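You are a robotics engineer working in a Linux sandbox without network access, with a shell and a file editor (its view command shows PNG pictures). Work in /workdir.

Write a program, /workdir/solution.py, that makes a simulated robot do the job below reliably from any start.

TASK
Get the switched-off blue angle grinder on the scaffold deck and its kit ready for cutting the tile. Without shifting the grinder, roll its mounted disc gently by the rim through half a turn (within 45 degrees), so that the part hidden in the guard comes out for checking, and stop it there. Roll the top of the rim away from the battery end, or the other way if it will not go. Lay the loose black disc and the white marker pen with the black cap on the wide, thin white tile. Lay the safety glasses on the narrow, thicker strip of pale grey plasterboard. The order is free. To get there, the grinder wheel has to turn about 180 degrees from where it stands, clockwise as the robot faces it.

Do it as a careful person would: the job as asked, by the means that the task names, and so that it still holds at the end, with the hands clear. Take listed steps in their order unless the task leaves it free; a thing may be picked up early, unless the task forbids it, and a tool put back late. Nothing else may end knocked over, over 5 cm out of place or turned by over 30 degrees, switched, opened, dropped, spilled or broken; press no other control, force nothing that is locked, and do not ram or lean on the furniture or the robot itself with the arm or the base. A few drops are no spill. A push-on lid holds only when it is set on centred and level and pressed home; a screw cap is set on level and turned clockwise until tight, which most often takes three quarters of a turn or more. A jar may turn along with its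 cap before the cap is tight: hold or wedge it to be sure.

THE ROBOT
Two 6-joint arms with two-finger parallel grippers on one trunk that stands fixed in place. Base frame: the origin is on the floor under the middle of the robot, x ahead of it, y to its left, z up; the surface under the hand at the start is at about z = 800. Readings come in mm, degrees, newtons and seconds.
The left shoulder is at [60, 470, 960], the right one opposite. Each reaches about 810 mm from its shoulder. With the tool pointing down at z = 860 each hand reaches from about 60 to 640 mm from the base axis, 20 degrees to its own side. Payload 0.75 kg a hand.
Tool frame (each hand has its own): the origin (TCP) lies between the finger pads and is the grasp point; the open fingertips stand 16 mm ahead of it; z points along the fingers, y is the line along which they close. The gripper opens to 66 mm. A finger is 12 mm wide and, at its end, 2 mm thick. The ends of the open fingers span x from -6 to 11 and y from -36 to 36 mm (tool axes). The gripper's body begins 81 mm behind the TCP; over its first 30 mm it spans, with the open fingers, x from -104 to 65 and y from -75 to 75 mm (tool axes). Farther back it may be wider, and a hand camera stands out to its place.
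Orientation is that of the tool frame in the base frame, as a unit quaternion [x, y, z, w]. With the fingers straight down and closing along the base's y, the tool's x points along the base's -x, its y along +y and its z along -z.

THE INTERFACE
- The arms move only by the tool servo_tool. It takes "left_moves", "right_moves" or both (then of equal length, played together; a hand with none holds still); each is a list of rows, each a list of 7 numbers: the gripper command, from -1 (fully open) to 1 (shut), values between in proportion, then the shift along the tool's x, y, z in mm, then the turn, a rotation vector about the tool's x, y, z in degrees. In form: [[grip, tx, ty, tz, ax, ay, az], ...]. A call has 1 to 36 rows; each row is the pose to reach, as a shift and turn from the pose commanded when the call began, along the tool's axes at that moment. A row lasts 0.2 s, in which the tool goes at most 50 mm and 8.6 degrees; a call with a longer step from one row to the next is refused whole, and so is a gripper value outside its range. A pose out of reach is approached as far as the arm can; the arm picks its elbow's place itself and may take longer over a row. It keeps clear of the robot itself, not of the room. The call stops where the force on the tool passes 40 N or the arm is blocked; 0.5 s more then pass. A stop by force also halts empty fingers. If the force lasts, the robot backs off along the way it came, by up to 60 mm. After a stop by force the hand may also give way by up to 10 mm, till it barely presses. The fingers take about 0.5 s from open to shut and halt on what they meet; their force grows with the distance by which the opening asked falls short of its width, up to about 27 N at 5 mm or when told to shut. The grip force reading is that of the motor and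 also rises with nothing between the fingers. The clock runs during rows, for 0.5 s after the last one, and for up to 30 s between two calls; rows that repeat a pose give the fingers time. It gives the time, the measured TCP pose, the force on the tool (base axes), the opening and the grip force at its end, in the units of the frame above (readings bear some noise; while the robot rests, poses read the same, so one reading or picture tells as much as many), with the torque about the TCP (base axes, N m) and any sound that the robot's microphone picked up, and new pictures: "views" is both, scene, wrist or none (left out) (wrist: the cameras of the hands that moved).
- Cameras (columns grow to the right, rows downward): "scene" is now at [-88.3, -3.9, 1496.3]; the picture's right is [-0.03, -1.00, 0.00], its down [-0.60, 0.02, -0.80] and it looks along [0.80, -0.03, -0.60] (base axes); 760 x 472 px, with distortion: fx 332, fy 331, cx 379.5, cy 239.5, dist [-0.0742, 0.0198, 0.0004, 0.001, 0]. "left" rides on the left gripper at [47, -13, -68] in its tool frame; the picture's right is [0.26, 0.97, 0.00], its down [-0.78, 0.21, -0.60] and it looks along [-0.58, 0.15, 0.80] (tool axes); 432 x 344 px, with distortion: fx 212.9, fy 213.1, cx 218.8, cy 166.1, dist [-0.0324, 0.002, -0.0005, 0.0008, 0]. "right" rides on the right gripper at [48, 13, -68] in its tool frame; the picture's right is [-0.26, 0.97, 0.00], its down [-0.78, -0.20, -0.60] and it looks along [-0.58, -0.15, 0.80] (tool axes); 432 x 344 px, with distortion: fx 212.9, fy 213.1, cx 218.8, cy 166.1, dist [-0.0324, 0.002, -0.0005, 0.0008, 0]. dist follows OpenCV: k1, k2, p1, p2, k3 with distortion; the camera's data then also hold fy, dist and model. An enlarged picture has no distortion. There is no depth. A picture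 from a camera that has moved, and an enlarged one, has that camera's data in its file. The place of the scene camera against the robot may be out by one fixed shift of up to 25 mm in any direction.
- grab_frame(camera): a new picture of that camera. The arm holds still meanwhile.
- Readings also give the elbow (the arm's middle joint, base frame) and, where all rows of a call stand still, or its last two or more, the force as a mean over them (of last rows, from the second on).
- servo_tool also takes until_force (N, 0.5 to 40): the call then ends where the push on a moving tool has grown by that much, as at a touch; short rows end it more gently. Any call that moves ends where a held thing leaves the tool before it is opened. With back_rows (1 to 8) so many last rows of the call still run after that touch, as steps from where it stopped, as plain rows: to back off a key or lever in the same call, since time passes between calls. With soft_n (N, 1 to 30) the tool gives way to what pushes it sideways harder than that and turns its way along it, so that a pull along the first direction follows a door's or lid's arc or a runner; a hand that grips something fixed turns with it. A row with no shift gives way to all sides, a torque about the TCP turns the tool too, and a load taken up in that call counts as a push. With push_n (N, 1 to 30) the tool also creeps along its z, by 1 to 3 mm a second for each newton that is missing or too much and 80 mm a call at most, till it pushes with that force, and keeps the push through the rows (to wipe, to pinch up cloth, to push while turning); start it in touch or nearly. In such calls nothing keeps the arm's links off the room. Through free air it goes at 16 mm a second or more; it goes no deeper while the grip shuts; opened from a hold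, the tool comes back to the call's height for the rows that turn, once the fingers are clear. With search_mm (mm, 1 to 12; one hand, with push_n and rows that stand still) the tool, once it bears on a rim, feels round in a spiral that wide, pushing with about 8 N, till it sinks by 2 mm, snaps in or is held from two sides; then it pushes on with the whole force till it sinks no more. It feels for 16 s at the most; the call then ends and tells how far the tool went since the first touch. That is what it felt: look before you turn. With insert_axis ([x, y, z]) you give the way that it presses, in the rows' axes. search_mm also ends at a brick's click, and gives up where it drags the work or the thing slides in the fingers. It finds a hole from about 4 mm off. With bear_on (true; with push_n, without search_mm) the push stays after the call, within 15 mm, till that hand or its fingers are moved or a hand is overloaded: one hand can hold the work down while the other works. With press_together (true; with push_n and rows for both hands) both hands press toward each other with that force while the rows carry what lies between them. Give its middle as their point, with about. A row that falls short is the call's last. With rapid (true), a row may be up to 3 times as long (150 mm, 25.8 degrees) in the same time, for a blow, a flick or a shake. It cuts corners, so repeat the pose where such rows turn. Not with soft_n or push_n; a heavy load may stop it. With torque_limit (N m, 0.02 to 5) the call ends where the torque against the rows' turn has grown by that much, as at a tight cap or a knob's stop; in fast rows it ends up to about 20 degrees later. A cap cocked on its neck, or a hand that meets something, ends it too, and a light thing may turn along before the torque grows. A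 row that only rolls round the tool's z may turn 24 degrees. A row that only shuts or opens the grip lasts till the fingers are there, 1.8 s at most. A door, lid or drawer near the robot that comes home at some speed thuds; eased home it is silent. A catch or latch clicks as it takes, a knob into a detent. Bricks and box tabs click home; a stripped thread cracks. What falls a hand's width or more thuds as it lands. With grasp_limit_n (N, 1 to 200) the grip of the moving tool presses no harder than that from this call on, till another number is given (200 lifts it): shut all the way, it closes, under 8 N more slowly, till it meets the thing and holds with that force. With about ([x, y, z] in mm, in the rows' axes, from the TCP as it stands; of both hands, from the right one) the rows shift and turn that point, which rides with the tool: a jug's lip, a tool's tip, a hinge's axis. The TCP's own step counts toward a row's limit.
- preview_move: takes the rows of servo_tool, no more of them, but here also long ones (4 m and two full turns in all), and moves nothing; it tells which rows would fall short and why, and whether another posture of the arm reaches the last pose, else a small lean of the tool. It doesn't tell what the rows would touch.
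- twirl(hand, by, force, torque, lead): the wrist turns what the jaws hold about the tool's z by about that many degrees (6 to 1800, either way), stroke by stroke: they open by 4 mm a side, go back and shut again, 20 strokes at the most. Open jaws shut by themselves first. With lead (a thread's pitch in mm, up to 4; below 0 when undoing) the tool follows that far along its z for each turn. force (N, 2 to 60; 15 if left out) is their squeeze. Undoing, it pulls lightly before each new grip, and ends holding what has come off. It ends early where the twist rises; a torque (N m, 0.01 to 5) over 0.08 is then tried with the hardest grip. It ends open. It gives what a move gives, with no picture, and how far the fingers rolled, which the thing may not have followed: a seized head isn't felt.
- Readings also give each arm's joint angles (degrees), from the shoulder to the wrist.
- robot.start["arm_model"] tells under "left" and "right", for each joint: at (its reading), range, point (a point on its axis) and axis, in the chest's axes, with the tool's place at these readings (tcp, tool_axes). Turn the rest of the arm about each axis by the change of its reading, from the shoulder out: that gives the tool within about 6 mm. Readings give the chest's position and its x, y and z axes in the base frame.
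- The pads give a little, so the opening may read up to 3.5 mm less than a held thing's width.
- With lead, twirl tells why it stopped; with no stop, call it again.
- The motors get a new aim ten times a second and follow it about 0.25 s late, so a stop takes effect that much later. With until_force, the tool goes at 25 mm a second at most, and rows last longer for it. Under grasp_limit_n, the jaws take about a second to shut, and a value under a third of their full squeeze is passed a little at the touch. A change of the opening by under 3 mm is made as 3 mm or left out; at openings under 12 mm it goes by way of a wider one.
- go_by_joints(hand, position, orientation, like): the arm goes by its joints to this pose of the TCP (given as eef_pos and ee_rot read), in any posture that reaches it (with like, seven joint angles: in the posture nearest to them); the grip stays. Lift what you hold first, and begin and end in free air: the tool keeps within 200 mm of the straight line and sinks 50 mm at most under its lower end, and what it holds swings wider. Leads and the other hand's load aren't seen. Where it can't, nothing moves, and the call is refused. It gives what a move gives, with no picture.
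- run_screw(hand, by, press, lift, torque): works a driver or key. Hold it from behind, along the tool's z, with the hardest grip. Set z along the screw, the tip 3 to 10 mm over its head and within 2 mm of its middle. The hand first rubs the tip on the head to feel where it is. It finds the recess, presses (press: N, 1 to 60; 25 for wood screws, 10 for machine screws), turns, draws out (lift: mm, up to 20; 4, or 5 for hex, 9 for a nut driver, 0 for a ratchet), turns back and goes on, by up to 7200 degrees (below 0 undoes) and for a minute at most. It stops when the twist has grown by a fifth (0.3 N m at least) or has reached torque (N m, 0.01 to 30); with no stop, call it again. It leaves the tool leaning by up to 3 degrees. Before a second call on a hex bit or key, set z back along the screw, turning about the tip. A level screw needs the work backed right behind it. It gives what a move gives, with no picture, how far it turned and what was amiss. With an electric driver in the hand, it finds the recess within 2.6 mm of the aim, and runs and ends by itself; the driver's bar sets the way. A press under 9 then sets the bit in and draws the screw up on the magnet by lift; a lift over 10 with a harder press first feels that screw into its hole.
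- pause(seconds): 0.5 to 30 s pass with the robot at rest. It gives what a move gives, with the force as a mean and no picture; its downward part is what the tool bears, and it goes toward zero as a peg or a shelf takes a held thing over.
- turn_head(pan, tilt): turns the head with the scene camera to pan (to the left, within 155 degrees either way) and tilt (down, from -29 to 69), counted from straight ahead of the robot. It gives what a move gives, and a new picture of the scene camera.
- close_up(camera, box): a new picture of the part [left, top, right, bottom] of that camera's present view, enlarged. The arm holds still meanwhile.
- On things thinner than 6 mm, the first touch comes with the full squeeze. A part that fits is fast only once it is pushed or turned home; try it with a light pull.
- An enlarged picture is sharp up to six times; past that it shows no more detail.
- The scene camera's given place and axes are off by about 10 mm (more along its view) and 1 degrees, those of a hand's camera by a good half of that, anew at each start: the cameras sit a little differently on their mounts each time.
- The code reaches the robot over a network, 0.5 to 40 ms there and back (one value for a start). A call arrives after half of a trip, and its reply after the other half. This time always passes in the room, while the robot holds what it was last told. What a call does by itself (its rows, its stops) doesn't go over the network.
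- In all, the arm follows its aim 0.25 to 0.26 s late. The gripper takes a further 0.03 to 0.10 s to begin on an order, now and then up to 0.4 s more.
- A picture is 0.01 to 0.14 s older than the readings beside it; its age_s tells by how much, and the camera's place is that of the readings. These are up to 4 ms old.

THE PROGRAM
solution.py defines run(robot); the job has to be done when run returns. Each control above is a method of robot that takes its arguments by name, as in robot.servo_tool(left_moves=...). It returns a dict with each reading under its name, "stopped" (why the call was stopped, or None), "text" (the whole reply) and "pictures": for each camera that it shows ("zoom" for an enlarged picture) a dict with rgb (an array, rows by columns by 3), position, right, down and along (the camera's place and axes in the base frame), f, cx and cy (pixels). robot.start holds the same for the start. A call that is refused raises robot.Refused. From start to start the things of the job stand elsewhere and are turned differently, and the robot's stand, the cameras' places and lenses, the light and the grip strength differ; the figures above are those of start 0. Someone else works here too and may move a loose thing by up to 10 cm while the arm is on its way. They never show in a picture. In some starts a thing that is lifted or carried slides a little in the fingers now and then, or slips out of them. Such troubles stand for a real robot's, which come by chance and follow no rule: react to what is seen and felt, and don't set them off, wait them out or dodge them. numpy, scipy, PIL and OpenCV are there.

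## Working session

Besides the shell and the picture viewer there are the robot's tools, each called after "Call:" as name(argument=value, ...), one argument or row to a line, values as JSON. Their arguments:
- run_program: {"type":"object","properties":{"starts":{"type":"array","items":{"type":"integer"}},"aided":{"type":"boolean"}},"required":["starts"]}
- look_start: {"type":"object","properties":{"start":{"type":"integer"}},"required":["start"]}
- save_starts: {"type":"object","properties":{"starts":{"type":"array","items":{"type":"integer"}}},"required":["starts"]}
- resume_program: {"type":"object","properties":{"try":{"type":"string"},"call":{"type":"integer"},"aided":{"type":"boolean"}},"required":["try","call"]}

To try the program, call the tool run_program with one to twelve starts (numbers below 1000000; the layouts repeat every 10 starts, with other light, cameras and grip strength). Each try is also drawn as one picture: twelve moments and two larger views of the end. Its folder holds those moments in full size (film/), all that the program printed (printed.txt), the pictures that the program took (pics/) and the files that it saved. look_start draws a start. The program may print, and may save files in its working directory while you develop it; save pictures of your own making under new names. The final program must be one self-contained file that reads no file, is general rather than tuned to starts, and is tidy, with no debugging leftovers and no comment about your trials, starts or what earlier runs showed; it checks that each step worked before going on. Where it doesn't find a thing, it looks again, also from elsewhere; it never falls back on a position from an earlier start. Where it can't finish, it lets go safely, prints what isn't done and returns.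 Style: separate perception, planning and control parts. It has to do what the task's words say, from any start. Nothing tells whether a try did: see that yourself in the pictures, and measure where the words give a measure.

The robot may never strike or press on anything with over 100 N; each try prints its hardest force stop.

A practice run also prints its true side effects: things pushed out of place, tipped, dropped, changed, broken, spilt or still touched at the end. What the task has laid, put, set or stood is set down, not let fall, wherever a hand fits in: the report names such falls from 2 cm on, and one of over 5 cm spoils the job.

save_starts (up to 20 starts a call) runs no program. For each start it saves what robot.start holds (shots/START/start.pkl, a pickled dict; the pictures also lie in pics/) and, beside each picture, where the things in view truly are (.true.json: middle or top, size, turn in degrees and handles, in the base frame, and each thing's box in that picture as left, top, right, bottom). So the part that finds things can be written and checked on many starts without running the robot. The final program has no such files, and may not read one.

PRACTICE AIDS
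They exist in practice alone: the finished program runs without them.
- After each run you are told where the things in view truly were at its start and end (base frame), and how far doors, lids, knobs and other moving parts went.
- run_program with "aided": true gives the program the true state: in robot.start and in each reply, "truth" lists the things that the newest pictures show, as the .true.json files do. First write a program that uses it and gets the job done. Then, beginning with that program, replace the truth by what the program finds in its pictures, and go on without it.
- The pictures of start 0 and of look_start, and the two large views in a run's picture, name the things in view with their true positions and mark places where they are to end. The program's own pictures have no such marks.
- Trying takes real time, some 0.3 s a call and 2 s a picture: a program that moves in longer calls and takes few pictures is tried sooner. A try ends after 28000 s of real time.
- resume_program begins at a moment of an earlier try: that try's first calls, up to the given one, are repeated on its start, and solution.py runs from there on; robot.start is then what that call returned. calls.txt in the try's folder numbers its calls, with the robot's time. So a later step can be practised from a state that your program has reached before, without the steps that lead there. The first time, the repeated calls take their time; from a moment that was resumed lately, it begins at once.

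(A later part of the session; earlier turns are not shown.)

```bash
cd /workdir && ls && cat src/a_base.py src/b_camera.py
```

```text
build.sh
core.py
dev.py
lib0.py
mont.py
pics
runs
shots
solution.py
src
start0
t1.py
t2.py
t3.py
t4.py
t5.py
t6.py
t7.py
tab.py
tmp
"""Get an angle grinder and its kit ready for cutting a tile.

The program has four parts: geometry, perception, planning and control.
Lengths are in mm, angles in degrees, and places in the robot's base frame.
"""
import copy
from dataclasses import dataclass, field

import cv2
import numpy as np
from scipy import ndimage
from scipy.optimize import least_squares
from scipy.spatial import cKDTree
from scipy.spatial.transform import Rotation

# =============================================================================
# Geometry
# =============================================================================

DECK_Z = 800.0
UP = np.array([0.0, 0.0, 1.0])
TOOL_DOWN = np.diag([-1.0, 1.0, -1.0])
HANDS = ("left", "right")


def unit(vectors):
    vectors = np.asarray(vectors, float)
    return vectors / np.maximum(np.linalg.norm(vectors, axis=-1, keepdims=True), 1e-12)


def heading(angle):
    """The level unit vector(s) that point at this angle from the base's x."""
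    angle = np.radians(angle)
    return np.stack([np.cos(angle), np.sin(angle), np.zeros_like(angle)], -1)


def bearing(vector):
    return float(np.degrees(np.arctan2(vector[1], vector[0])))


def wrap(angle, period=360.0):
    return (angle + period / 2) % period - period / 2


def turn(vector):
    """The rotation matrix of a rotation vector."""
    return cv2.Rodrigues(np.radians(np.asarray(vector, float)))[0]


def turn_of(matrix):
    """The rotation vector of a rotation matrix."""
    return Rotation.from_matrix(matrix).as_rotvec(degrees=True)


def at_height(point, z):
    return np.array([point[0], point[1], z], float)


def level_distance(a, b):
    return float(np.hypot(a[0] - b[0], a[1] - b[1]))


def nearest_rotation(matrix):
    u, _, vt = np.linalg.svd(np.asarray(matrix, float))
    return u @ vt


@dataclass
class Pose:
    """A place and a set of axes (the columns of `axes`)."""
    place: np.ndarray
    axes: np.ndarray

    @staticmethod
    def level(place, yaw=0.0):
        return Pose(np.array(place, float), turn(UP * yaw))

    @property
    def yaw(self):
        return bearing(self.axes[:, 0])

    def apply(self, points):
        return np.asarray(points, float) @ self.axes.T + self.place

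    def local(self, points):
        return (np.asarray(points, float) - self.place) @ self.axes

    def inverse(self):
        return Pose(-self.axes.T @ self.place, self.axes.T)

    def shifted(self, shift):
        return Pose(self.place + shift, self.axes)

    def turned(self, vector, about=None):
        about = self.place if about is None else about
        rotation = turn(vector)
        return Pose(about + rotation @ (self.place - about), rotation @ self.axes)

    def __matmul__(self, other):
        return Pose(self.apply(other.place), self.axes @ other.axes)


class ArmModel:
    """Kinematics of one arm, from the model that the robot hands over."""
    JOINTS = (0, 1, 3, 4, 5, 6)

    def __init__(self, start, hand):
        model = start["arm_model"][hand]
        chest = Pose(np.array(start["chest position"], float), np.array(start["chest axes"], float).T)
        self.zero = self.pick(model["at"])
        self.limits = self.pick(model["range"])
        self.points = chest.apply(self.pick(model["point"]))
        self.axes = unit(self.pick(model["axis"])) @ chest.axes.T
        self.tool = chest @ Pose(np.array(model["tcp"], float), nearest_rotation(model["tool_axes"]).T)
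        self.shoulder, elbow, wrist = self.points[[1, 2, 4]]
        self.span = np.linalg.norm(elbow - self.shoulder) + np.linalg.norm(wrist - elbow)
        self.hand_length = np.linalg.norm(self.tool.place - wrist)

    def pick(self, per_joint):
        return np.array([per_joint[i] for i in self.JOINTS], float)

    def forward(self, angles):
        """The tool's pose, and a point on and the axis of each joint."""
        link = Pose(np.zeros(3), np.eye(3))
        points, axes = [], []
        for point, axis, change in zip(self.points, self.axes, angles - self.zero):
            points.append(link.apply(point))
            axes.append(link.axes @ axis)
            rotation = turn(axis * change)
            link = link @ Pose(point - rotation @ point, rotation)
        return link @ self.tool, np.array(points), np.array(axes)

    def wrist(self, pose):
        return pose.place - self.hand_length * pose.axes[:, 2]

    def slack(self, pose):
        """How far the arm is from being stretched at this pose of the tool."""
        return self.span - np.linalg.norm(self.wrist(pose) - self.shoulder)

    def inverse(self, pose, angles):
        """The joint angles near `angles` that reach a pose, or None."""
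        for _ in range(20):
            now, points, axes = self.forward(angles)
            error = np.r_[pose.place - now.place, 3.0 * turn_of(pose.axes @ now.axes.T)]
            if np.linalg.norm(error) < 0.5:
                return angles
            jacobian = np.r_[np.radians(np.cross(axes, now.place - points).T), 3.0 * axes.T]
            step = np.linalg.solve(jacobian.T @ jacobian + 1e-3 * np.eye(6), jacobian.T @ error)
            angles = angles + step * min(1.0, 25.0 / np.abs(step).max())
        return None

    def margin(self, angles):
        """How far the nearest joint is from the end of its range."""
        return min((angles - self.limits[:, 0]).min(), (self.limits[:, 1] - angles).min())


# =============================================================================
# Perception: cameras and their calibration
# =============================================================================

class View:
    """A picture together with the camera that took it."""

    def __init__(self, picture, camera):
        self.camera = camera
        self.rgb = np.asarray(picture["rgb"])
        axes = nearest_rotation([picture["right"], picture["down"], picture["along"]]).T
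        self.pose = Pose(np.array(picture["position"], float), axes)
        self.focal = np.array([picture["f"], picture.get("fy", picture["f"])], float)
        self.centre = np.array([picture["cx"], picture["cy"]], float)
        self.lens = np.array(picture.get("dist", np.zeros(5)), float)
        self.size = np.array(self.rgb.shape[1::-1])
        self.screens = []

    def seen_from(self, pose, screens=()):
        """The same picture with another camera pose; `screens` are convex things in the way."""
        view = copy.copy(self)
        view.pose, view.screens = pose, list(screens)
        return view

    def clear(self, screens=(), margin=0.0):
        """A mask of the pixels that nothing known hides."""
        mask = np.ones(self.rgb.shape[:2], np.uint8)
        for corners in [*self.screens, *screens]:
            hull = np.round(cv2.convexHull(self.project(corners).astype(np.float32))).astype(np.int32)
            cv2.fillConvexPoly(mask, hull, 0)
            cv2.polylines(mask, [hull], True, 0, 1 + 2 * int(margin))
        mask[[0, 1, -2, -1]] = mask[:, [0, 1, -2, -1]] = 0
        return mask

    def _distort(self, xy):
        k1, k2, p1, p2 = self.lens[:4]
        x, y = xy[..., 0], xy[..., 1]
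        r2 = x * x + y * y
        gain = 1 + k1 * r2 + k2 * r2 * r2
        return np.stack([x * gain + 2 * p1 * x * y + p2 * (r2 + 2 * x * x),
                         y * gain + 2 * p2 * x * y + p1 * (r2 + 2 * y * y)], -1)

    def project(self, points):
        local = self.pose.local(points)
        xy = np.clip(local[..., :2] / np.maximum(local[..., 2:], 1e-3), -2.0, 2.0)
        return self._distort(xy) * self.focal + self.centre

    def slopes(self, pixels):
        """Pixels as tangents of their angle from the camera's axis."""
        bent = (np.asarray(pixels, float) - self.centre) / self.focal
        xy = bent
        for _ in range(8):
            xy = xy + bent - self._distort(xy)
        return xy

    def on_plane(self, pixels, z):
        xy = self.slopes(pixels)
        rays = np.concatenate([xy, np.ones_like(xy[..., :1])], -1) @ self.pose.axes.T
        return self.pose.place + rays * (z - self.pose.place[2]) / rays[..., 2:]

    def footprint(self):
        """Middle and half size of the part of the deck that the picture shows well."""
        if self.camera == "scene":
            corners = self.on_plane(self.size * np.array([[0, 0], [1, 0], [0, 1], [1, 1]]), DECK_Z)[:, :2]
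            return (corners.max(0) + corners.min(0)) / 2, np.minimum(np.ptp(corners, axis=0) / 2, 400.0)
        height = self.pose.place[2] - DECK_Z
        return (self.pose.place + 0.4 * height * self.pose.axes[:, 2])[:2], min(1.3 * height, 330.0)

    def pixels_per_mm(self, point):
        return self.focal[0] / np.linalg.norm(point - self.pose.place)


class Plan:
    """A picture redrawn as seen from straight above, true to scale at one height."""

    def __init__(self, view, centre, half, step, z):
        self.step, self.z = step, z
        self.corner = np.asarray(centre[:2], float) - half
        counts = np.round(2 * np.broadcast_to(half, 2) / step).astype(int) + 1
        cells = np.stack(np.meshgrid(*map(np.arange, counts), indexing="ij"), -1)
        pixels = view.project(self.places(cells)).astype(np.float32)
        blur = 0.4 * step * view.pixels_per_mm(at_height(centre, z))
        source = cv2.GaussianBlur(view.rgb, (0, 0), blur) if blur > 0.6 else view.rgb
        self.rgb = cv2.remap(source, pixels, None, cv2.INTER_LINEAR,
                             borderMode=cv2.BORDER_REPLICATE).astype(np.float32)
        self.valid = cv2.remap(view.clear(margin=3), pixels, None, cv2.INTER_NEAREST) > 0
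        self.shade = np.log(self.rgb.mean(-1) + 10.0)

    def places(self, cells):
        xy = self.corner + np.asarray(cells, float) * self.step
        return np.concatenate([xy, np.full_like(xy[..., :1], self.z)], -1)

    def cells(self, points):
        return (np.asarray(points, float)[..., :2] - self.corner) / self.step

    def pattern(self):
        """Brightness and warmth of colour, each against its surroundings."""
        warmth = 2.0 * np.log((self.rgb[..., 0] + 10.0) / (self.rgb[..., 2] + 10.0))
        weight = self.valid.astype(np.float32)
        near = [cv2.GaussianBlur(layer * weight, (0, 0), 40.0 / self.step) for layer in (1, self.shade, warmth)]
        layers = [layer - mean / (near[0] + 1e-6) for layer, mean in zip((self.shade, warmth), near[1:])]
        return np.clip(np.dstack(layers), -0.5, 0.5) * weight[..., None]

    def edge_field(self, blur=0.9, faint=0.012):
        """Cosine and sine of twice each edge's direction, fading where there is no edge."""
        gx, gy = np.gradient(cv2.GaussianBlur(self.shade, (0, 0), blur))
        weight = self.valid / (gx * gx + gy * gy + faint ** 2)
        return ((gx * gx - gy * gy) * weight).astype(np.float32), (2 * gx * gy * weight).astype(np.float32)

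    def ring_score(self, edges, radius, width):
        """How well a circle of this radius fits the edges around each cell (1 at best)."""
        reach = int((radius + 3 * width) / self.step)
        x, y = np.mgrid[-reach:reach + 1, -reach:reach + 1] * self.step
        ring = np.exp(-0.5 * ((np.hypot(x, y) - radius) / width) ** 2)
        ring /= ring.sum()
        angle = 2 * np.arctan2(y, x)
        return (correlate(edges[0], ring * np.cos(angle)) + correlate(edges[1], ring * np.sin(angle)))


def correlate(image, kernel):
    return cv2.filter2D(image.astype(np.float32), -1, kernel.astype(np.float32),
                        borderType=cv2.BORDER_CONSTANT)
```

```bash
cd /workdir && cat src/c_fit.py src/d_calib.py && cat lib0.py && cat t4.py && cat dev.py && cat mont.py
```

```text
# =============================================================================
# Perception: fitting a shape to the edges in pictures
# =============================================================================

DARK, BRIGHT, EITHER, WIRE = "dark", "bright", "either", "wire"


@dataclass
class Part:
    """A convex piece given by its corners, or a wire or open border given by its bends.

    `look` tells how it stands out from what lies around it; a piece without a
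    look is not fitted, and only hides edges of the others.
    """
    points: np.ndarray
    look: str = None
    border: bool = False
    width: float = 0.0


def box_corners(xs, ys, zs):
    return np.array([[x, y, z] for x in xs for y in ys for z in zs], float)


def prism_corners(radius, ends, axis, sides=32):
    """The corners of a many-sided prism whose ends lie along one of the three axes."""
    ring = radius * heading(np.arange(sides) * 360.0 / sides)
    return np.roll(np.concatenate([ring + UP * end for end in ends]), axis + 1, axis=1)


def outline(part, pose, view, spacing):
    """Points along a part's outline in a view (own frame), with the picture's normals there."""
    corners = part.points
    if not part.border and part.look != WIRE:
        hull = cv2.convexHull(view.project(pose.apply(corners)).astype(np.float32), returnPoints=False)
        corners = corners[np.r_[hull[:, 0], hull[0]]]
    points, ahead = [], []
    for a, b in zip(corners[:-1], corners[1:]):
        count = int(round(np.linalg.norm(b - a) / spacing))
        points += [a + (b - a) * (k + 0.5) / count for k in range(count)]
        ahead += [unit(b - a)] * count
    points, ahead = np.reshape(points, (-1, 3)), np.reshape(ahead, (-1, 3))
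    along = unit(view.project(pose.apply(points + ahead)) - view.project(pose.apply(points)))
    return points, along[:, ::-1] * [1, -1]


def shades_along(view, pixels, normals, offsets):
    """The log brightness on lines across an outline."""
    if not hasattr(view, "shade"):
        view.shade = np.log(cv2.GaussianBlur(view.rgb.astype(np.float32).mean(-1), (0, 0), 0.6) + 10.0)
    lines = pixels[:, None] + offsets[:, None] * normals[:, None]
    beside = normals[:, None, ::-1] * [1, -1]
    return np.mean([cv2.remap(view.shade, (lines + k * beside).astype(np.float32), None, cv2.INTER_LINEAR,
                              borderMode=cv2.BORDER_REPLICATE) for k in (-1, 0, 1)], 0)


def trace(view, part, pixels, normals, scale, reach):
    """How far along its normal each outline point's edge lies (px), and how strong it is."""
    offsets = np.linspace(-1, 1, 2 * int(3 * reach) + 3) * reach
    if part.look == WIRE:
        half = 0.5 * part.width * scale
        sides = [shades_along(view, pixels, normals, offsets + k * (half + 1.5)) for k in (-1, 1)]
        core = np.mean([shades_along(view, pixels, normals, offsets + k * half) for k in (-0.7, 0, 0.7)], 0)
        strength = 0.5 * (np.minimum(*sides) + np.mean(sides, 0)) - core
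    else:
        step = (shades_along(view, pixels, normals, offsets + 1.0)
                - shades_along(view, pixels, normals, offsets - 1.0))
        strength = {DARK: step, BRIGHT: -step, EITHER: np.abs(step)}[part.look]
    best = np.argmax(strength * (1 - 0.4 * (offsets / reach) ** 2), 1)
    return offsets[best], strength[np.arange(len(best)), best]


@dataclass
class Fit:
    """A fitted pose, and the share of the visible outline that the pictures bear out."""
    pose: Pose
    support: float
    count: int


def find_edges(parts, pose, view, reach, spacing):
    """For each visible outline point: its place on the shape, its edge pixel, normal and weight."""
    scale = view.pixels_per_mm(pose.place)
    clear = view.clear([pose.apply(p.points) for p in parts if p.look is None], 2.0 * scale)
    found = []
    for part in (p for p in parts if p.look):
        points, normals = outline(part, pose, view, spacing)
        pixels = view.project(pose.apply(points))
        keep = ndimage.map_coordinates(clear, pixels.T[::-1], order=0) > 0
        if keep.any():
            offsets, strength = trace(view, part, pixels[keep], normals[keep], scale, max(reach * scale, 2.0))
            least = {DARK: 0.12, WIRE: 0.3}.get(part.look, 0.025)
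            found.append(np.c_[points[keep], pixels[keep] + offsets[:, None] * normals[keep], normals[keep],
                               (strength > least) / scale])
    return np.concatenate(found) if found else np.zeros((0, 8))


def fit_shape(parts, guess, views, freedom, reaches=(6.0, 3.0, 1.5), spacing=4.0):
    """Move a shape from a guess till its outline lies on the edges in these views.

    `freedom` is how far each of three turns and three shifts may plausibly go.
    """
    def moved(change):
        change = change * freedom
        return guess.turned(change[:3]).shifted(change[3:])

    def misses(change):
        pose = moved(change)
        return np.concatenate([((view.project(pose.apply(e[:, :3])) - e[:, 3:5]) * e[:, 5:7]).sum(1) * e[:, 7]
                               for view, e in zip(views, edges)])

    change = np.zeros(6)
    for reach in reaches:
        edges = [find_edges(parts, moved(change), view, reach, spacing) for view in views]
        seen = np.concatenate(edges)[:, 7] > 0
        if seen.sum() < 8:
            return Fit(guess, 0.0, 0)
        tolerance = max(0.2 * reach, 0.4)
        change = least_squares(lambda c: np.r_[np.arcsinh(misses(c) / tolerance), 0.7 * c], change,
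                               loss="soft_l1", max_nfev=12).x
    return Fit(moved(change), float(np.mean(seen & (np.abs(misses(change)) < 1.2))), len(seen))


# =============================================================================
# Perception: where the hands and the cameras truly are
# =============================================================================

HOLE_Z = DECK_Z + 2.4
OPEN_WIDTH = 66.0
FINGER_END = np.array([4.0, 0.0, 16.0])
FINGER_OUTLINE = np.array([[-12.1, 3.1, -14.4], [-1.2, 0.1, 15.9], [9.0, 0.2, 16.2], [14.2, 12.7, -10.4]])
FINGER_HULL = np.array([[10, 0, 17], [-2, 0, 17], [20, 24, -30], [24, 0, -30],
                        [-27, 0, -52], [-22, 36, -52], [10, 40, -45]], float)


def both_fingers(points, width):
    """Points of the finger on the tool's +y side, and their mirror image, at this opening."""
    first = points + [0.0, width / 2, 0.0]
    return [first, (first * [1, -1, 1])[::-1]]


def find_holes(view):
    """The pixels of the round holes in the deck, which serve as landmarks."""
    plan = Plan(view, *view.footprint(), 0.65, HOLE_Z)
    edges = plan.edge_field()
    score = np.max([plan.ring_score(edges, radius, 0.55) for radius in (5.6, 6.2, 6.9, 7.7, 8.5)], 0)
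    inside = ndimage.minimum_filter(plan.valid, 27, mode="constant")
    peaks = np.argwhere((score == ndimage.maximum_filter(score, 41)) & (score > 0.66) & inside)
    cells = []
    for i, j in peaks:
        cuts = (score[i - 1:i + 2, j], score[i, j - 1:j + 2])
        cells.append(np.add((i, j), [0.5 * (a - c) / (a - 2 * b + c - 1e-9) for a, b, c in cuts]))
    return view.project(plan.places(np.reshape(cells, (-1, 2))))


def lay_over(places, known, first_shift):
    """The slight warp that lays these places on known ones, grown from a first shift."""
    tree = cKDTree(known)
    middle = places.mean(0)
    terms = np.c_[places - middle, np.ones(len(places))]
    stiff = np.diag([60.0, 60.0, 0.01]) ** 2
    warp = np.array([[0.0, 0.0], [0.0, 0.0], first_shift])
    for reach in (12.0, 12.0, 8.0, 6.0):
        gaps, nearest = tree.query(places + terms @ warp)
        rows = terms[gaps < reach]
        warp = np.linalg.solve(rows.T @ rows + stiff, rows.T @ (known[nearest] - places)[gaps < reach])
    return lambda xy: xy + (xy - middle) @ warp[:2] + warp[2]


def likeness(view, warp, references):
    """How much a view, laid on the deck by this warp, looks like other views (up to 1)."""
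    plan = Plan(view, *view.footprint(), 3.0, DECK_Z)
    places = warp(plan.places(np.argwhere(plan.valid))[:, :2])
    own, other = [], []
    for reference in references:
        cells = reference.cells(places).T
        shown = ndimage.map_coordinates(reference.valid, cells, order=0)
        own.append(plan.pattern()[plan.valid][shown])
        other.append(reference.pattern()[tuple(np.round(cells[:, shown]).astype(int))])
    own, other = np.concatenate(own).ravel(), np.concatenate(other).ravel()
    return own @ other / (np.linalg.norm(own) * np.linalg.norm(other) + 1e-9)


@dataclass
class Sighting:
    """The holes that one picture shows."""
    view: View
    effects: tuple
    slopes: np.ndarray
    holes: np.ndarray
    jitter: np.ndarray = field(default_factory=lambda: np.zeros(6))


class Calibration:
    """Learns where the hands and the cameras truly are, from the holes in the deck.

    The unknowns are each camera's seat on its mount, each joint's offset and
    give under gravity, and the places of the holes. They are fitted together to
    all pictures so far, so every further picture sharpens them.
    """
    HAND_SEAT = np.r_[[0.6] * 3, [8.0] * 3]
    SCENE_SEAT = np.r_[[1.5] * 3, [20.0] * 3]
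    JOINTS = np.r_[1.0, 1.0, 1.0, 1.5, 1.5, 2.5, [0.5] * 4, [0.25] * 2]
    JITTER = np.r_[[0.06] * 3, [0.2] * 3]

    def __init__(self, models, mounts):
        self.models, self.mounts = models, mounts
        arm = np.r_[self.HAND_SEAT, self.JOINTS]
        self.spread = np.r_[self.SCENE_SEAT, arm, arm]
        numbers = np.split(np.arange(len(self.spread)), [6, 6 + len(arm)])
        self.slots = dict(zip(("scene", *HANDS), numbers))
        self.values = np.zeros(len(self.spread))
        self.holes = np.zeros((0, 3))
        self.sightings = []
        self.finger_ends = {}

    def joint_effects(self, hand, angles):
        """The tool's read place, and how each unknown of the joints turns and shifts it."""
        model = self.models[hand]
        tool, points, axes = model.forward(angles)
        moves = np.r_[axes.T, np.radians(np.cross(axes, tool.place - points).T)]
        weight_at = tool.place - 0.6 * model.hand_length * tool.axes[:, 2]
        levers = (np.cross(weight_at - points, -UP) * axes).sum(1)
        give = moves[:, 1:5] * levers[1:5] / [400.0, 300.0, 80.0, 80.0]
        play = moves[:, 3:5] * np.tanh(levers[3:5] / 12.0)
        return tool.place, np.c_[moves, give, play]

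    def tool_error(self, hand, angles):
        """The turn and the shift from the tool's read pose to its true one."""
        error = self.joint_effects(hand, angles)[1] @ self.values[self.slots[hand]][6:]
        return error[:3], error[3:]

    def seat(self, camera):
        values = self.values[self.slots[camera]]
        return Pose(values[3:6], turn(values[:3]))

    def corrected(self, view, angles=None, width=OPEN_WIDTH):
        """A view with its camera where it truly was."""
        effects = None if angles is None else self.joint_effects(view.camera, angles)
        return self._placed(view, self._camera(view, effects)[0], width)

    def learn(self, view, angles=None, width=OPEN_WIDTH, references=()):
        """Take in a picture's holes, and return the view with its camera where it truly was.

        The holes form a regular pattern, so a camera's first picture needs
        `references`, plans of the deck that tell which hole is which.
        """
        seen = self.corrected(view, angles, width)
        pixels = find_holes(seen)
        if len(pixels) < 3:
            return seen
        effects = None if angles is None else self.joint_effects(view.camera, angles)
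        numbers = self._match(seen, seen.on_plane(pixels, HOLE_Z)[:, :2], references)
        sighting = Sighting(view, effects, view.slopes(pixels), numbers)
        self.sightings.append(sighting)
        self._adjust()
        return self._placed(view, self._camera(view, effects, sighting.jitter)[0], width)

    def learn_fingers(self, hand, views):
        """Pin a hand camera's seat to the open fingers, which stand still in all its pictures."""
        mount = self.mounts[hand] @ self.seat(hand)
        view = views[0].seen_from(mount)
        view.rgb = np.median([v.rgb for v in views], 0).astype(np.uint8)
        parts = [Part(points - FINGER_END, DARK, border=True) for points in both_fingers(FINGER_OUTLINE, OPEN_WIDTH)]
        fit = fit_shape(parts, Pose.level(FINGER_END), [view], np.r_[[0.2] * 3, [6.0] * 3],
                        (8.0, 5.0, 3.0, 1.5, 1.0), spacing=1.5)
        if fit.support > 0.8:
            self.finger_ends[hand] = mount.local(fit.pose.place)
            self._adjust()
        return fit

    def _placed(self, view, pose, width):
        if view.camera == "scene":
            return view.seen_from(pose)
        tool = pose @ (self.mounts[view.camera] @ self.seat(view.camera)).inverse()
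        return view.seen_from(pose, [tool.apply(hull) for hull in both_fingers(FINGER_HULL, width)])

    def _camera(self, view, effects, jitter=np.zeros(6)):
        """The true pose of a view's camera, and its derivative by the unknowns."""
        read = view.pose
        pose = read @ self.seat(view.camera)
        slope = np.kron(np.eye(2), read.axes)
        if effects is not None:
            pivot, moves = effects
            error = moves @ self.values[self.slots[view.camera]][6:]
            pose = pose.turned(error[:3], pivot).shifted(error[3:])
            swing = np.radians(np.cross(moves[:3].T, read.place - pivot).T)
            slope = np.c_[slope, np.r_[moves[:3], moves[3:] + swing]]
        return pose.turned(jitter[:3]).shifted(jitter[3:]), slope

    def _match(self, view, places, references):
        """The number of the known hole at each of these places; the rest become new holes."""
        numbers = np.full(len(places), -1)
        known = self.holes[:, :2]
        if len(known):
            tree = cKDTree(known)
            if references:
                central = places[np.argsort(np.linalg.norm(places - places.mean(0), axis=1))[:2]]
                shifts = [known[n] - p for p in central for n in tree.query_ball_point(p, 80.0)]
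            else:
                gaps, nearest = tree.query(places)
                shifts = list((known[nearest] - places)[gaps < 22.0][:8])
            warps = [lay_over(places, known, shift) for shift in [np.zeros(2), *shifts]]
            merit = np.array([(tree.query(warp(places))[0] < 4.0).mean() for warp in warps])
            if references:
                merit = 0.3 * merit + [likeness(view, warp, references) for warp in warps]
                self.debug = sorted({(round(m, 2), *np.round((w(places) - places).mean(0) / 5) * 5) for m, w in zip(merit, warps)})[::-1]
            places = warps[np.argmax(merit)](places)
            gaps, nearest = tree.query(places)
            numbers = np.where(gaps < 14.0, nearest, -1)
        new = numbers < 0
        numbers[new] = len(self.holes) + np.arange(new.sum())
        self.holes = np.r_[self.holes, np.c_[places[new], np.full(new.sum(), HOLE_Z)]]
        return numbers

    def _adjust(self):
        """Robust Gauss-Newton steps on all the unknowns."""
        first_jitter = len(self.values)
        first_hole = first_jitter + 6 * len(self.sightings)
        for round_number, tolerance in enumerate((10.0, 10.0, 4.0, 2.0, 2.0)):
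            rise = (self.holes - HOLE_Z) * UP
            state = np.r_[self.values, np.ravel([s.jitter for s in self.sightings]), rise.ravel()]
            firm = np.r_[self.spread, np.tile(self.JITTER, len(self.sightings)),
                         np.hypot([1e3, 1e3, 0.7], 1.5 * rise).ravel()] ** -2.0
            normal, pull = np.diag(firm), -firm * state
            for number, sighting in enumerate(self.sightings):
                miss, by_camera, by_hole, slope = self._hole_misses(sighting)
                fresh = round_number == 0 and sighting is self.sightings[-1]
                weight = np.repeat(1 / (1 + (miss ** 2).sum(1) / (300.0 if fresh else tolerance) ** 2), 2)
                rows = np.c_[by_camera @ slope, by_camera, by_hole]
                columns = np.r_[self.slots[sighting.view.camera], first_jitter + 6 * number + np.arange(6),
                                (first_hole + 3 * sighting.holes[:, None] + np.arange(3)).ravel()]
                np.add.at(normal, np.ix_(columns, columns), (rows.T * weight) @ rows)
                np.add.at(pull, columns, (rows.T * weight) @ miss.ravel())
            for hand in self.finger_ends:
                miss, rows = self._finger_miss(hand)
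                columns = self.slots[hand][:6]
                normal[np.ix_(columns, columns)] += rows.T @ rows
                pull[columns] += rows.T @ miss
            step = np.linalg.solve(normal, pull)
            self.values += step[:first_jitter]
            for sighting, change in zip(self.sightings, step[first_jitter:first_hole].reshape(-1, 6)):
                sighting.jitter += change
            self.holes += step[first_hole:].reshape(-1, 3)

    def _finger_miss(self, hand):
        """How far the fingers' end is seen from where the seat puts it, with the derivative."""
        noise = 0.2
        seen = self.finger_ends[hand]
        miss = self.mounts[hand].local(FINGER_END) - self.seat(hand).apply(seen)
        return miss / noise, np.c_[np.radians(np.cross(np.eye(3), seen).T), np.eye(3)] / noise

    def _hole_misses(self, sighting):
        """A picture's misses in units of their noise, with derivatives by camera and holes."""
        pose, slope = self._camera(sighting.view, sighting.effects, sighting.jitter)
        rays = self.holes[sighting.holes] - pose.place
        local = rays @ pose.axes
        depth, slopes = local[:, 2:], local[:, :2] / local[:, 2:]
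        noise = np.hypot(0.25 / sighting.view.focal[0], 0.3 / depth)
        by_place = (pose.axes.T[:2] - slopes[:, :, None] * pose.axes[:, 2]) / (depth * noise)[:, :, None]
        by_turn = np.radians(np.cross(by_place, rays[:, None]))
        by_camera = np.concatenate([by_turn, -by_place], -1).reshape(-1, 6)
        by_hole = np.einsum("ij,iab->iajb", np.eye(len(rays)), by_place).reshape(len(by_camera), -1)
        return (sighting.slopes - slopes) / noise, by_camera, by_hole, slope


import numpy as np, json, pickle, time
from scipy.spatial.transform import Rotation as Rot
DOWN=np.diag([-1.,1.,-1.])
def Rz(a): return Rot.from_euler('z',a,degrees=True).as_matrix()
def Ry(a): return Rot.from_euler('y',a,degrees=True).as_matrix()
def Rx(a): return Rot.from_euler('x',a,degrees=True).as_matrix()
class Bot:
    def __init__(s,robot):
        s.r=robot; s.last=dict(robot.start); s.cmd={}; s.grip={}
        for h in ('left','right'):
            s.cmd[h]=s.pose(h); s.grip[h]=-1 
    def pose(s,h):
        return np.array(s.last[h+'_eef_pos'],float),Rot.from_quat(s.last[h+'_ee_rot']).as_matrix()
    def upd(s,r):
        s.last.update(r); return r
    def go(s,h,p,R,grip=None,step=30,astep=7,hold=1,verbose=True,**kw):
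        p=np.array(p,float)
        if grip is not None: s.grip[h]=grip
        p0,R0=s.cmd[h]
        d=R0.T@(p-p0); rv=Rot.from_matrix(R0.T@R).as_rotvec(degrees=True)
        n=int(max(1,np.ceil(np.linalg.norm(d)/step),np.ceil(np.linalg.norm(rv)/astep)))
        rows=[[s.grip[h],*(d*k/n),*(rv*k/n)] for k in list(range(1,n+1))+[n]*hold]
        r=s.upd(s.r.servo_tool(**{h+'_moves':[[float(x) for x in r] for r in rows]},**kw))
        s.cmd[h]=(p,R)
        pm,Rm=s.pose(h)
        if verbose: print(h,'t',r['t'],'cmd',p.round(1),'err',(pm-p).round(1),'rot',Rot.from_matrix(Rm@R.T).as_rotvec(degrees=True).round(1),'F',r[h+'_wrist_force'],'w',r[h+'_gripper_width'],r['stopped'])
        return r
    def zoom(s,cam,pic,P,half):
        d=np.array(P)-pic['position']; z=d@pic['along']
        x,y=d@pic['right']/z,d@pic['down']/z
        r2=x*x+y*y; k=1+pic['dist'][0]*r2+pic['dist'][1]*r2*r2
        u,v=pic['cx']+pic['f']*x*k,pic['cy']+pic['f']*y*k
        H,W=pic['rgb'].shape[:2]
        box=[int(max(0,u-half)),int(max(0,v-half*H/W)),int(min(W,u+half)),int(min(H,v+half*H/W))]
        return s.r.close_up(camera=cam,box=box)
from core import *
import pickle,sys,time
from dev import lattice
np.set_printoptions(suppress=True,precision=2,linewidth=170)
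L=pickle.load(open(sys.argv[1]+'/log.pkl','rb')); NP=int(sys.argv[2])
start={'arm_model':L['model'],'chest position':[0,0,960],'chest axes':np.eye(3)}
M={h:ArmModel(start,h) for h in HANDS}
s0=pickle.load(open('shots/%s/start.pkl'%sys.argv[1].split('start')[1],'rb'))
mounts={h:Pose(np.array(s0[h+'_eef_pos']),Rotation.from_quat(s0[h+'_ee_rot']).as_matrix()).inverse()@View(s0['pictures'][h],h).pose for h in HANDS}
C=Calibration(M,mounts); t=time.time()
Z=[View(e['pic'],'scene') for e in L['log'] if e['tag']=='zoom']
for z in Z: C.learn(z)
for h in ('right','left'):
    E=[e for e in L['log'] if e.get('hand')==h and not e['tag'].startswith('grip')][:NP]
    for k,e in enumerate(E):
        refs=[Plan(v,*v.footprint(),3.0,DECK_Z) for v in map(C.corrected,Z)] if k==0 else ()
        v=C.learn(View(e['pic'],h),M[h].pick(e['read'][h+'_joint angles']),references=refs)
        if k==0: print([tuple(map(float,d)) for d in C.debug[:4]])
        if k==5:
            f=C.learn_fingers(h,[View(e['pic'],h) for e in E[:6]]); print('fingers',f.support,f.pose.place-FINGER_END)
    x=C.values[C.slots[h]]
    print(h,'seat',x[:6],'off',x[6:12],'give',x[12:],'holes',len(C.holes),round(time.time()-t))
print('scene',C.values[:6])
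print(' '.join('%d/%.1f'%(len(s.holes),np.median(np.hypot(*C._hole_misses(s)[0].T))) for s in C.sightings))
lat=lattice(L['T']['grinder wheel']['centre']); tree=cKDTree(lat[:,:2])
n=np.bincount(np.concatenate([s.holes for s in C.sightings]))
H=C.holes[n>=3]; d,i=tree.query(H[:,:2]); ok=d<20; e=H[ok]-lat[i[ok]]
A=np.c_[np.ones(ok.sum()),(H[ok,:2]-[430,0])/100]; co=np.linalg.lstsq(A,e,rcond=None)[0]
print('mean',co[0],'d/dx',co[1],'d/dy',co[2],'res',(e-A@co).std(0),'far z',H[~ok,2].round(1))
pickle.dump(C,open(sys.argv[1]+'/cal.pkl','wb'))
for r in range(5):
    m=ok&(np.abs(lat[i,0]-lat[0,0]-48.09*r)<1); print(r,H[m,2][np.argsort(H[m,1])].round(1)-800)
import numpy as np, cv2, pickle, json
from scipy.spatial.transform import Rotation as Rot
from scipy.optimize import least_squares
from PIL import Image
np.set_printoptions(suppress=True,precision=2,linewidth=160)
class Cam:
    def __init__(s,pic):
        s.rgb=pic['rgb']; s.p=np.array(pic['position'],float)
        M=np.array([pic['right'],pic['down'],pic['along']],float).T
        u,_,v=np.linalg.svd(M); s.R=u@v
        s.f=np.array([pic['f'],pic.get('fy',pic['f'])]); s.c=np.array([pic['cx'],pic['cy']])
        s.k=np.array(pic.get('dist',np.zeros(5)),float)
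    def moved(s,rv,t):
        import copy
        c=copy.copy(s); c.R=Rot.from_rotvec(rv,degrees=True).as_matrix()@s.R; c.p=s.p+t; return c
    def dist(s,x):
        r2=(x*x).sum(-1,keepdims=True); k=s.k; X,Y=x[...,:1],x[...,1:]
        return x*(1+k[0]*r2+k[1]*r2*r2)+np.concatenate([2*k[2]*X*Y+k[3]*(r2+2*X*X),k[2]*(r2+2*Y*Y)+2*k[3]*X*Y],-1)
    def proj(s,P):
        q=(np.asarray(P,float)-s.p)@s.R
        x=q[...,:2]/np.maximum(q[...,2:],1e-3)
        x=np.clip(x,-2,2)
        return s.dist(x)*s.f+s.c
    def ray(s,uv):
        d=(np.asarray(uv,float)-s.c)/s.f; x=d.copy()
        for _ in range(8): x=x+d-s.dist(x)
        return np.concatenate([x,np.ones_like(x[...,:1])],-1)@s.R.T
    def hit(s,uv,z=800):
        r=s.ray(uv); return s.p+r*((z-s.p[2])/r[...,2:])
    def ortho(s,x0,x1,y0,y1,res,z=800):
        X,Y=np.meshgrid(np.arange(x1,x0,-res),np.arange(y1,y0,-res),indexing='ij')
        uv=s.proj(np.stack([X,Y,X*0+z],-1)).astype(np.float32)
        return cv2.remap(s.rgb,uv[...,0],uv[...,1],cv2.INTER_LINEAR)
def loadpic(f):
    d=json.load(open(f.replace('.png','.json'))); d['rgb']=np.array(Image.open(f).convert('RGB')); return d
from scipy import ndimage as ndi
def ring_response(img,r,n=24):
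    g=cv2.GaussianBlur(np.log(img.astype(np.float32).mean(-1)+10),(0,0),0.9)
    gx=cv2.Sobel(g,cv2.CV_32F,1,0,ksize=3)/8; gy=cv2.Sobel(g,cv2.CV_32F,0,1,ksize=3)/8
    m2=gx*gx+gy*gy; w=1/(m2+0.012**2)
    c2=(gx*gx-gy*gy)*w; s2=2*gx*gy*w
    R=int(r+3); Y,X=np.mgrid[-R:R+1,-R:R+1]; a=np.arctan2(Y,X); k=np.exp(-0.5*((np.hypot(X,Y)-r)/0.9)**2); k/=k.sum()
    return cv2.filter2D(c2,-1,(k*np.cos(2*a)).astype(np.float32))+cv2.filter2D(s2,-1,(k*np.sin(2*a)).astype(np.float32))
def holes(cam,x0,x1,y0,y1,res=0.6,th=0.55,z=800):
    o=cam.ortho(x0,x1,y0,y1,res,z)
    S=np.max([ring_response(o,r/res) for r in (5.6,6.3,7.0)],0)
    S[cv2.dilate((o.sum(-1)==0).astype(np.uint8),np.ones((25,25)))>0]=0
    pk=np.argwhere((S==ndi.maximum_filter(S,int(25/res)))&(S>th))
    out=[]
    for i,j in pk:
        if 0<i<S.shape[0]-1 and 0<j<S.shape[1]-1:
            di=0.5*(S[i-1,j]-S[i+1,j])/(S[i-1,j]-2*S[i,j]+S[i+1,j]-1e-9); dj=0.5*(S[i,j-1]-S[i,j+1])/(S[i,j-1]-2*S[i,j]+S[i,j+1]-1e-9)
            out.append([x1-(i+di)*res,y1-(j+dj)*res,z,S[i,j]])
    return np.array(out).reshape(-1,4),o
def lattice(wheel):
    o=np.array(wheel[:2])-[435,-248]
    return np.array([[318.56+r*48.09+o[0],178.31+c*50.65-20.3*(r%2)+o[1],800.5] for r in range(5) for c in range(-17,18)])
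from scipy.spatial import cKDTree
def true_cam(cam,lat,x0=None,th=0.6):
    tree=cKDTree(lat[:,:2]); best=None
    c0=cam if x0 is None else cam.moved(x0[:3],x0[3:])
    bx=(lat[:,0].min()-50,lat[:,0].max()+50,cam.p[1]-330,cam.p[1]+330)
    H,o=holes(c0,*bx,th=th)
    if len(H)<5: return None
    uv=c0.proj(H[:,:3])
    rng=np.random.default_rng(0)
    starts=[np.zeros(6) if x0 is None else x0]+[np.r_[rng.normal(0,3,3),rng.normal(0,5,3)] for _ in range(10 if x0 is not None else 40)]
    for x in starts:
        for sc in (6,3,1.5,0.7):
            P=cam.moved(x[:3],x[3:]).hit(uv,800.5); d,i=tree.query(P[:,:2])
            s=least_squares(lambda x:np.r_[(cam.moved(x[:3],x[3:]).hit(uv,800.5)-lat[i])[:,:2].ravel(),x[3:]*0.01,x[:3]*0.02],x,loss='cauchy',f_scale=sc,max_nfev=8)
            x=s.x
        d,i=tree.query(cam.moved(x[:3],x[3:]).hit(uv,800.5)[:,:2])
        score=np.sum(np.exp(-d**2/2))-np.linalg.norm(x[3:])/10
        if best is None or score>best[0]: best=(score,x,(d<1.2).sum(),len(d),np.median(d))
        if x0 is not None and (d<1.2).mean()>0.8 and len(d)>7: break
    x=best[1]; c0=cam.moved(x[:3],x[3:])
    H,o=holes(c0,*bx,th=0.5); d,i=tree.query(H[:,:2]); ok=d<2.5
    if ok.sum()<5: return None
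    uv=c0.proj(H[ok,:3]); 
    s=least_squares(lambda x:(cam.moved(x[:3],x[3:]).proj(lat[i[ok]]*[1,1,0]+[0,0,800.5])-uv).ravel(),x,loss='cauchy',f_scale=0.3)
    return s.x,ok.sum(),np.median(abs(s.fun))
JI=[0,1,3,4,5,6]
def fk(m,q):
    R=np.eye(3); t=np.zeros(3); frames=[]
    for i in JI:
        a=np.array(m['axis'][i]); a=a/np.linalg.norm(a); p=np.array(m['point'][i])
        frames.append((R@p+t+[0,0,960],R@a))
        Ri=Rot.from_rotvec(a*np.radians(q[i]-m['at'][i])).as_matrix()
        t=t+R@(p-Ri@p); R=R@Ri
    u,_,v=np.linalg.svd(np.array(m['tool_axes']).T)
    return R@np.array(m['tcp'])+t+[0,0,960],R@u@v,frames
import sys,numpy as np
from PIL import Image, ImageDraw
def mont(files,out,cols=2,scale=1.0):
    ims=[Image.open(f).convert('RGB') if isinstance(f,str) else Image.fromarray(f) for f in files]
    ims=[i.resize((int(i.width*scale),int(i.height*scale)),Image.LANCZOS) for i in ims]
    w=max(i.width for i in ims);h=max(i.height for i in ims)
    rows=(len(ims)+cols-1)//cols
    M=Image.new('RGB',(w*cols,h*rows))
    for k,i in enumerate(ims):
        if isinstance(files[k],str): ImageDraw.Draw(i).text((3,3),'/'.join(files[k].split('/')[-3::2]),fill=(255,255,0))
        M.paste(i,((k%cols)*w,(k//cols)*h))
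    M.save(out)
if __name__=='__main__':
    mont(sys.argv[4:],sys.argv[1],int(sys.argv[2]),float(sys.argv[3]))
```

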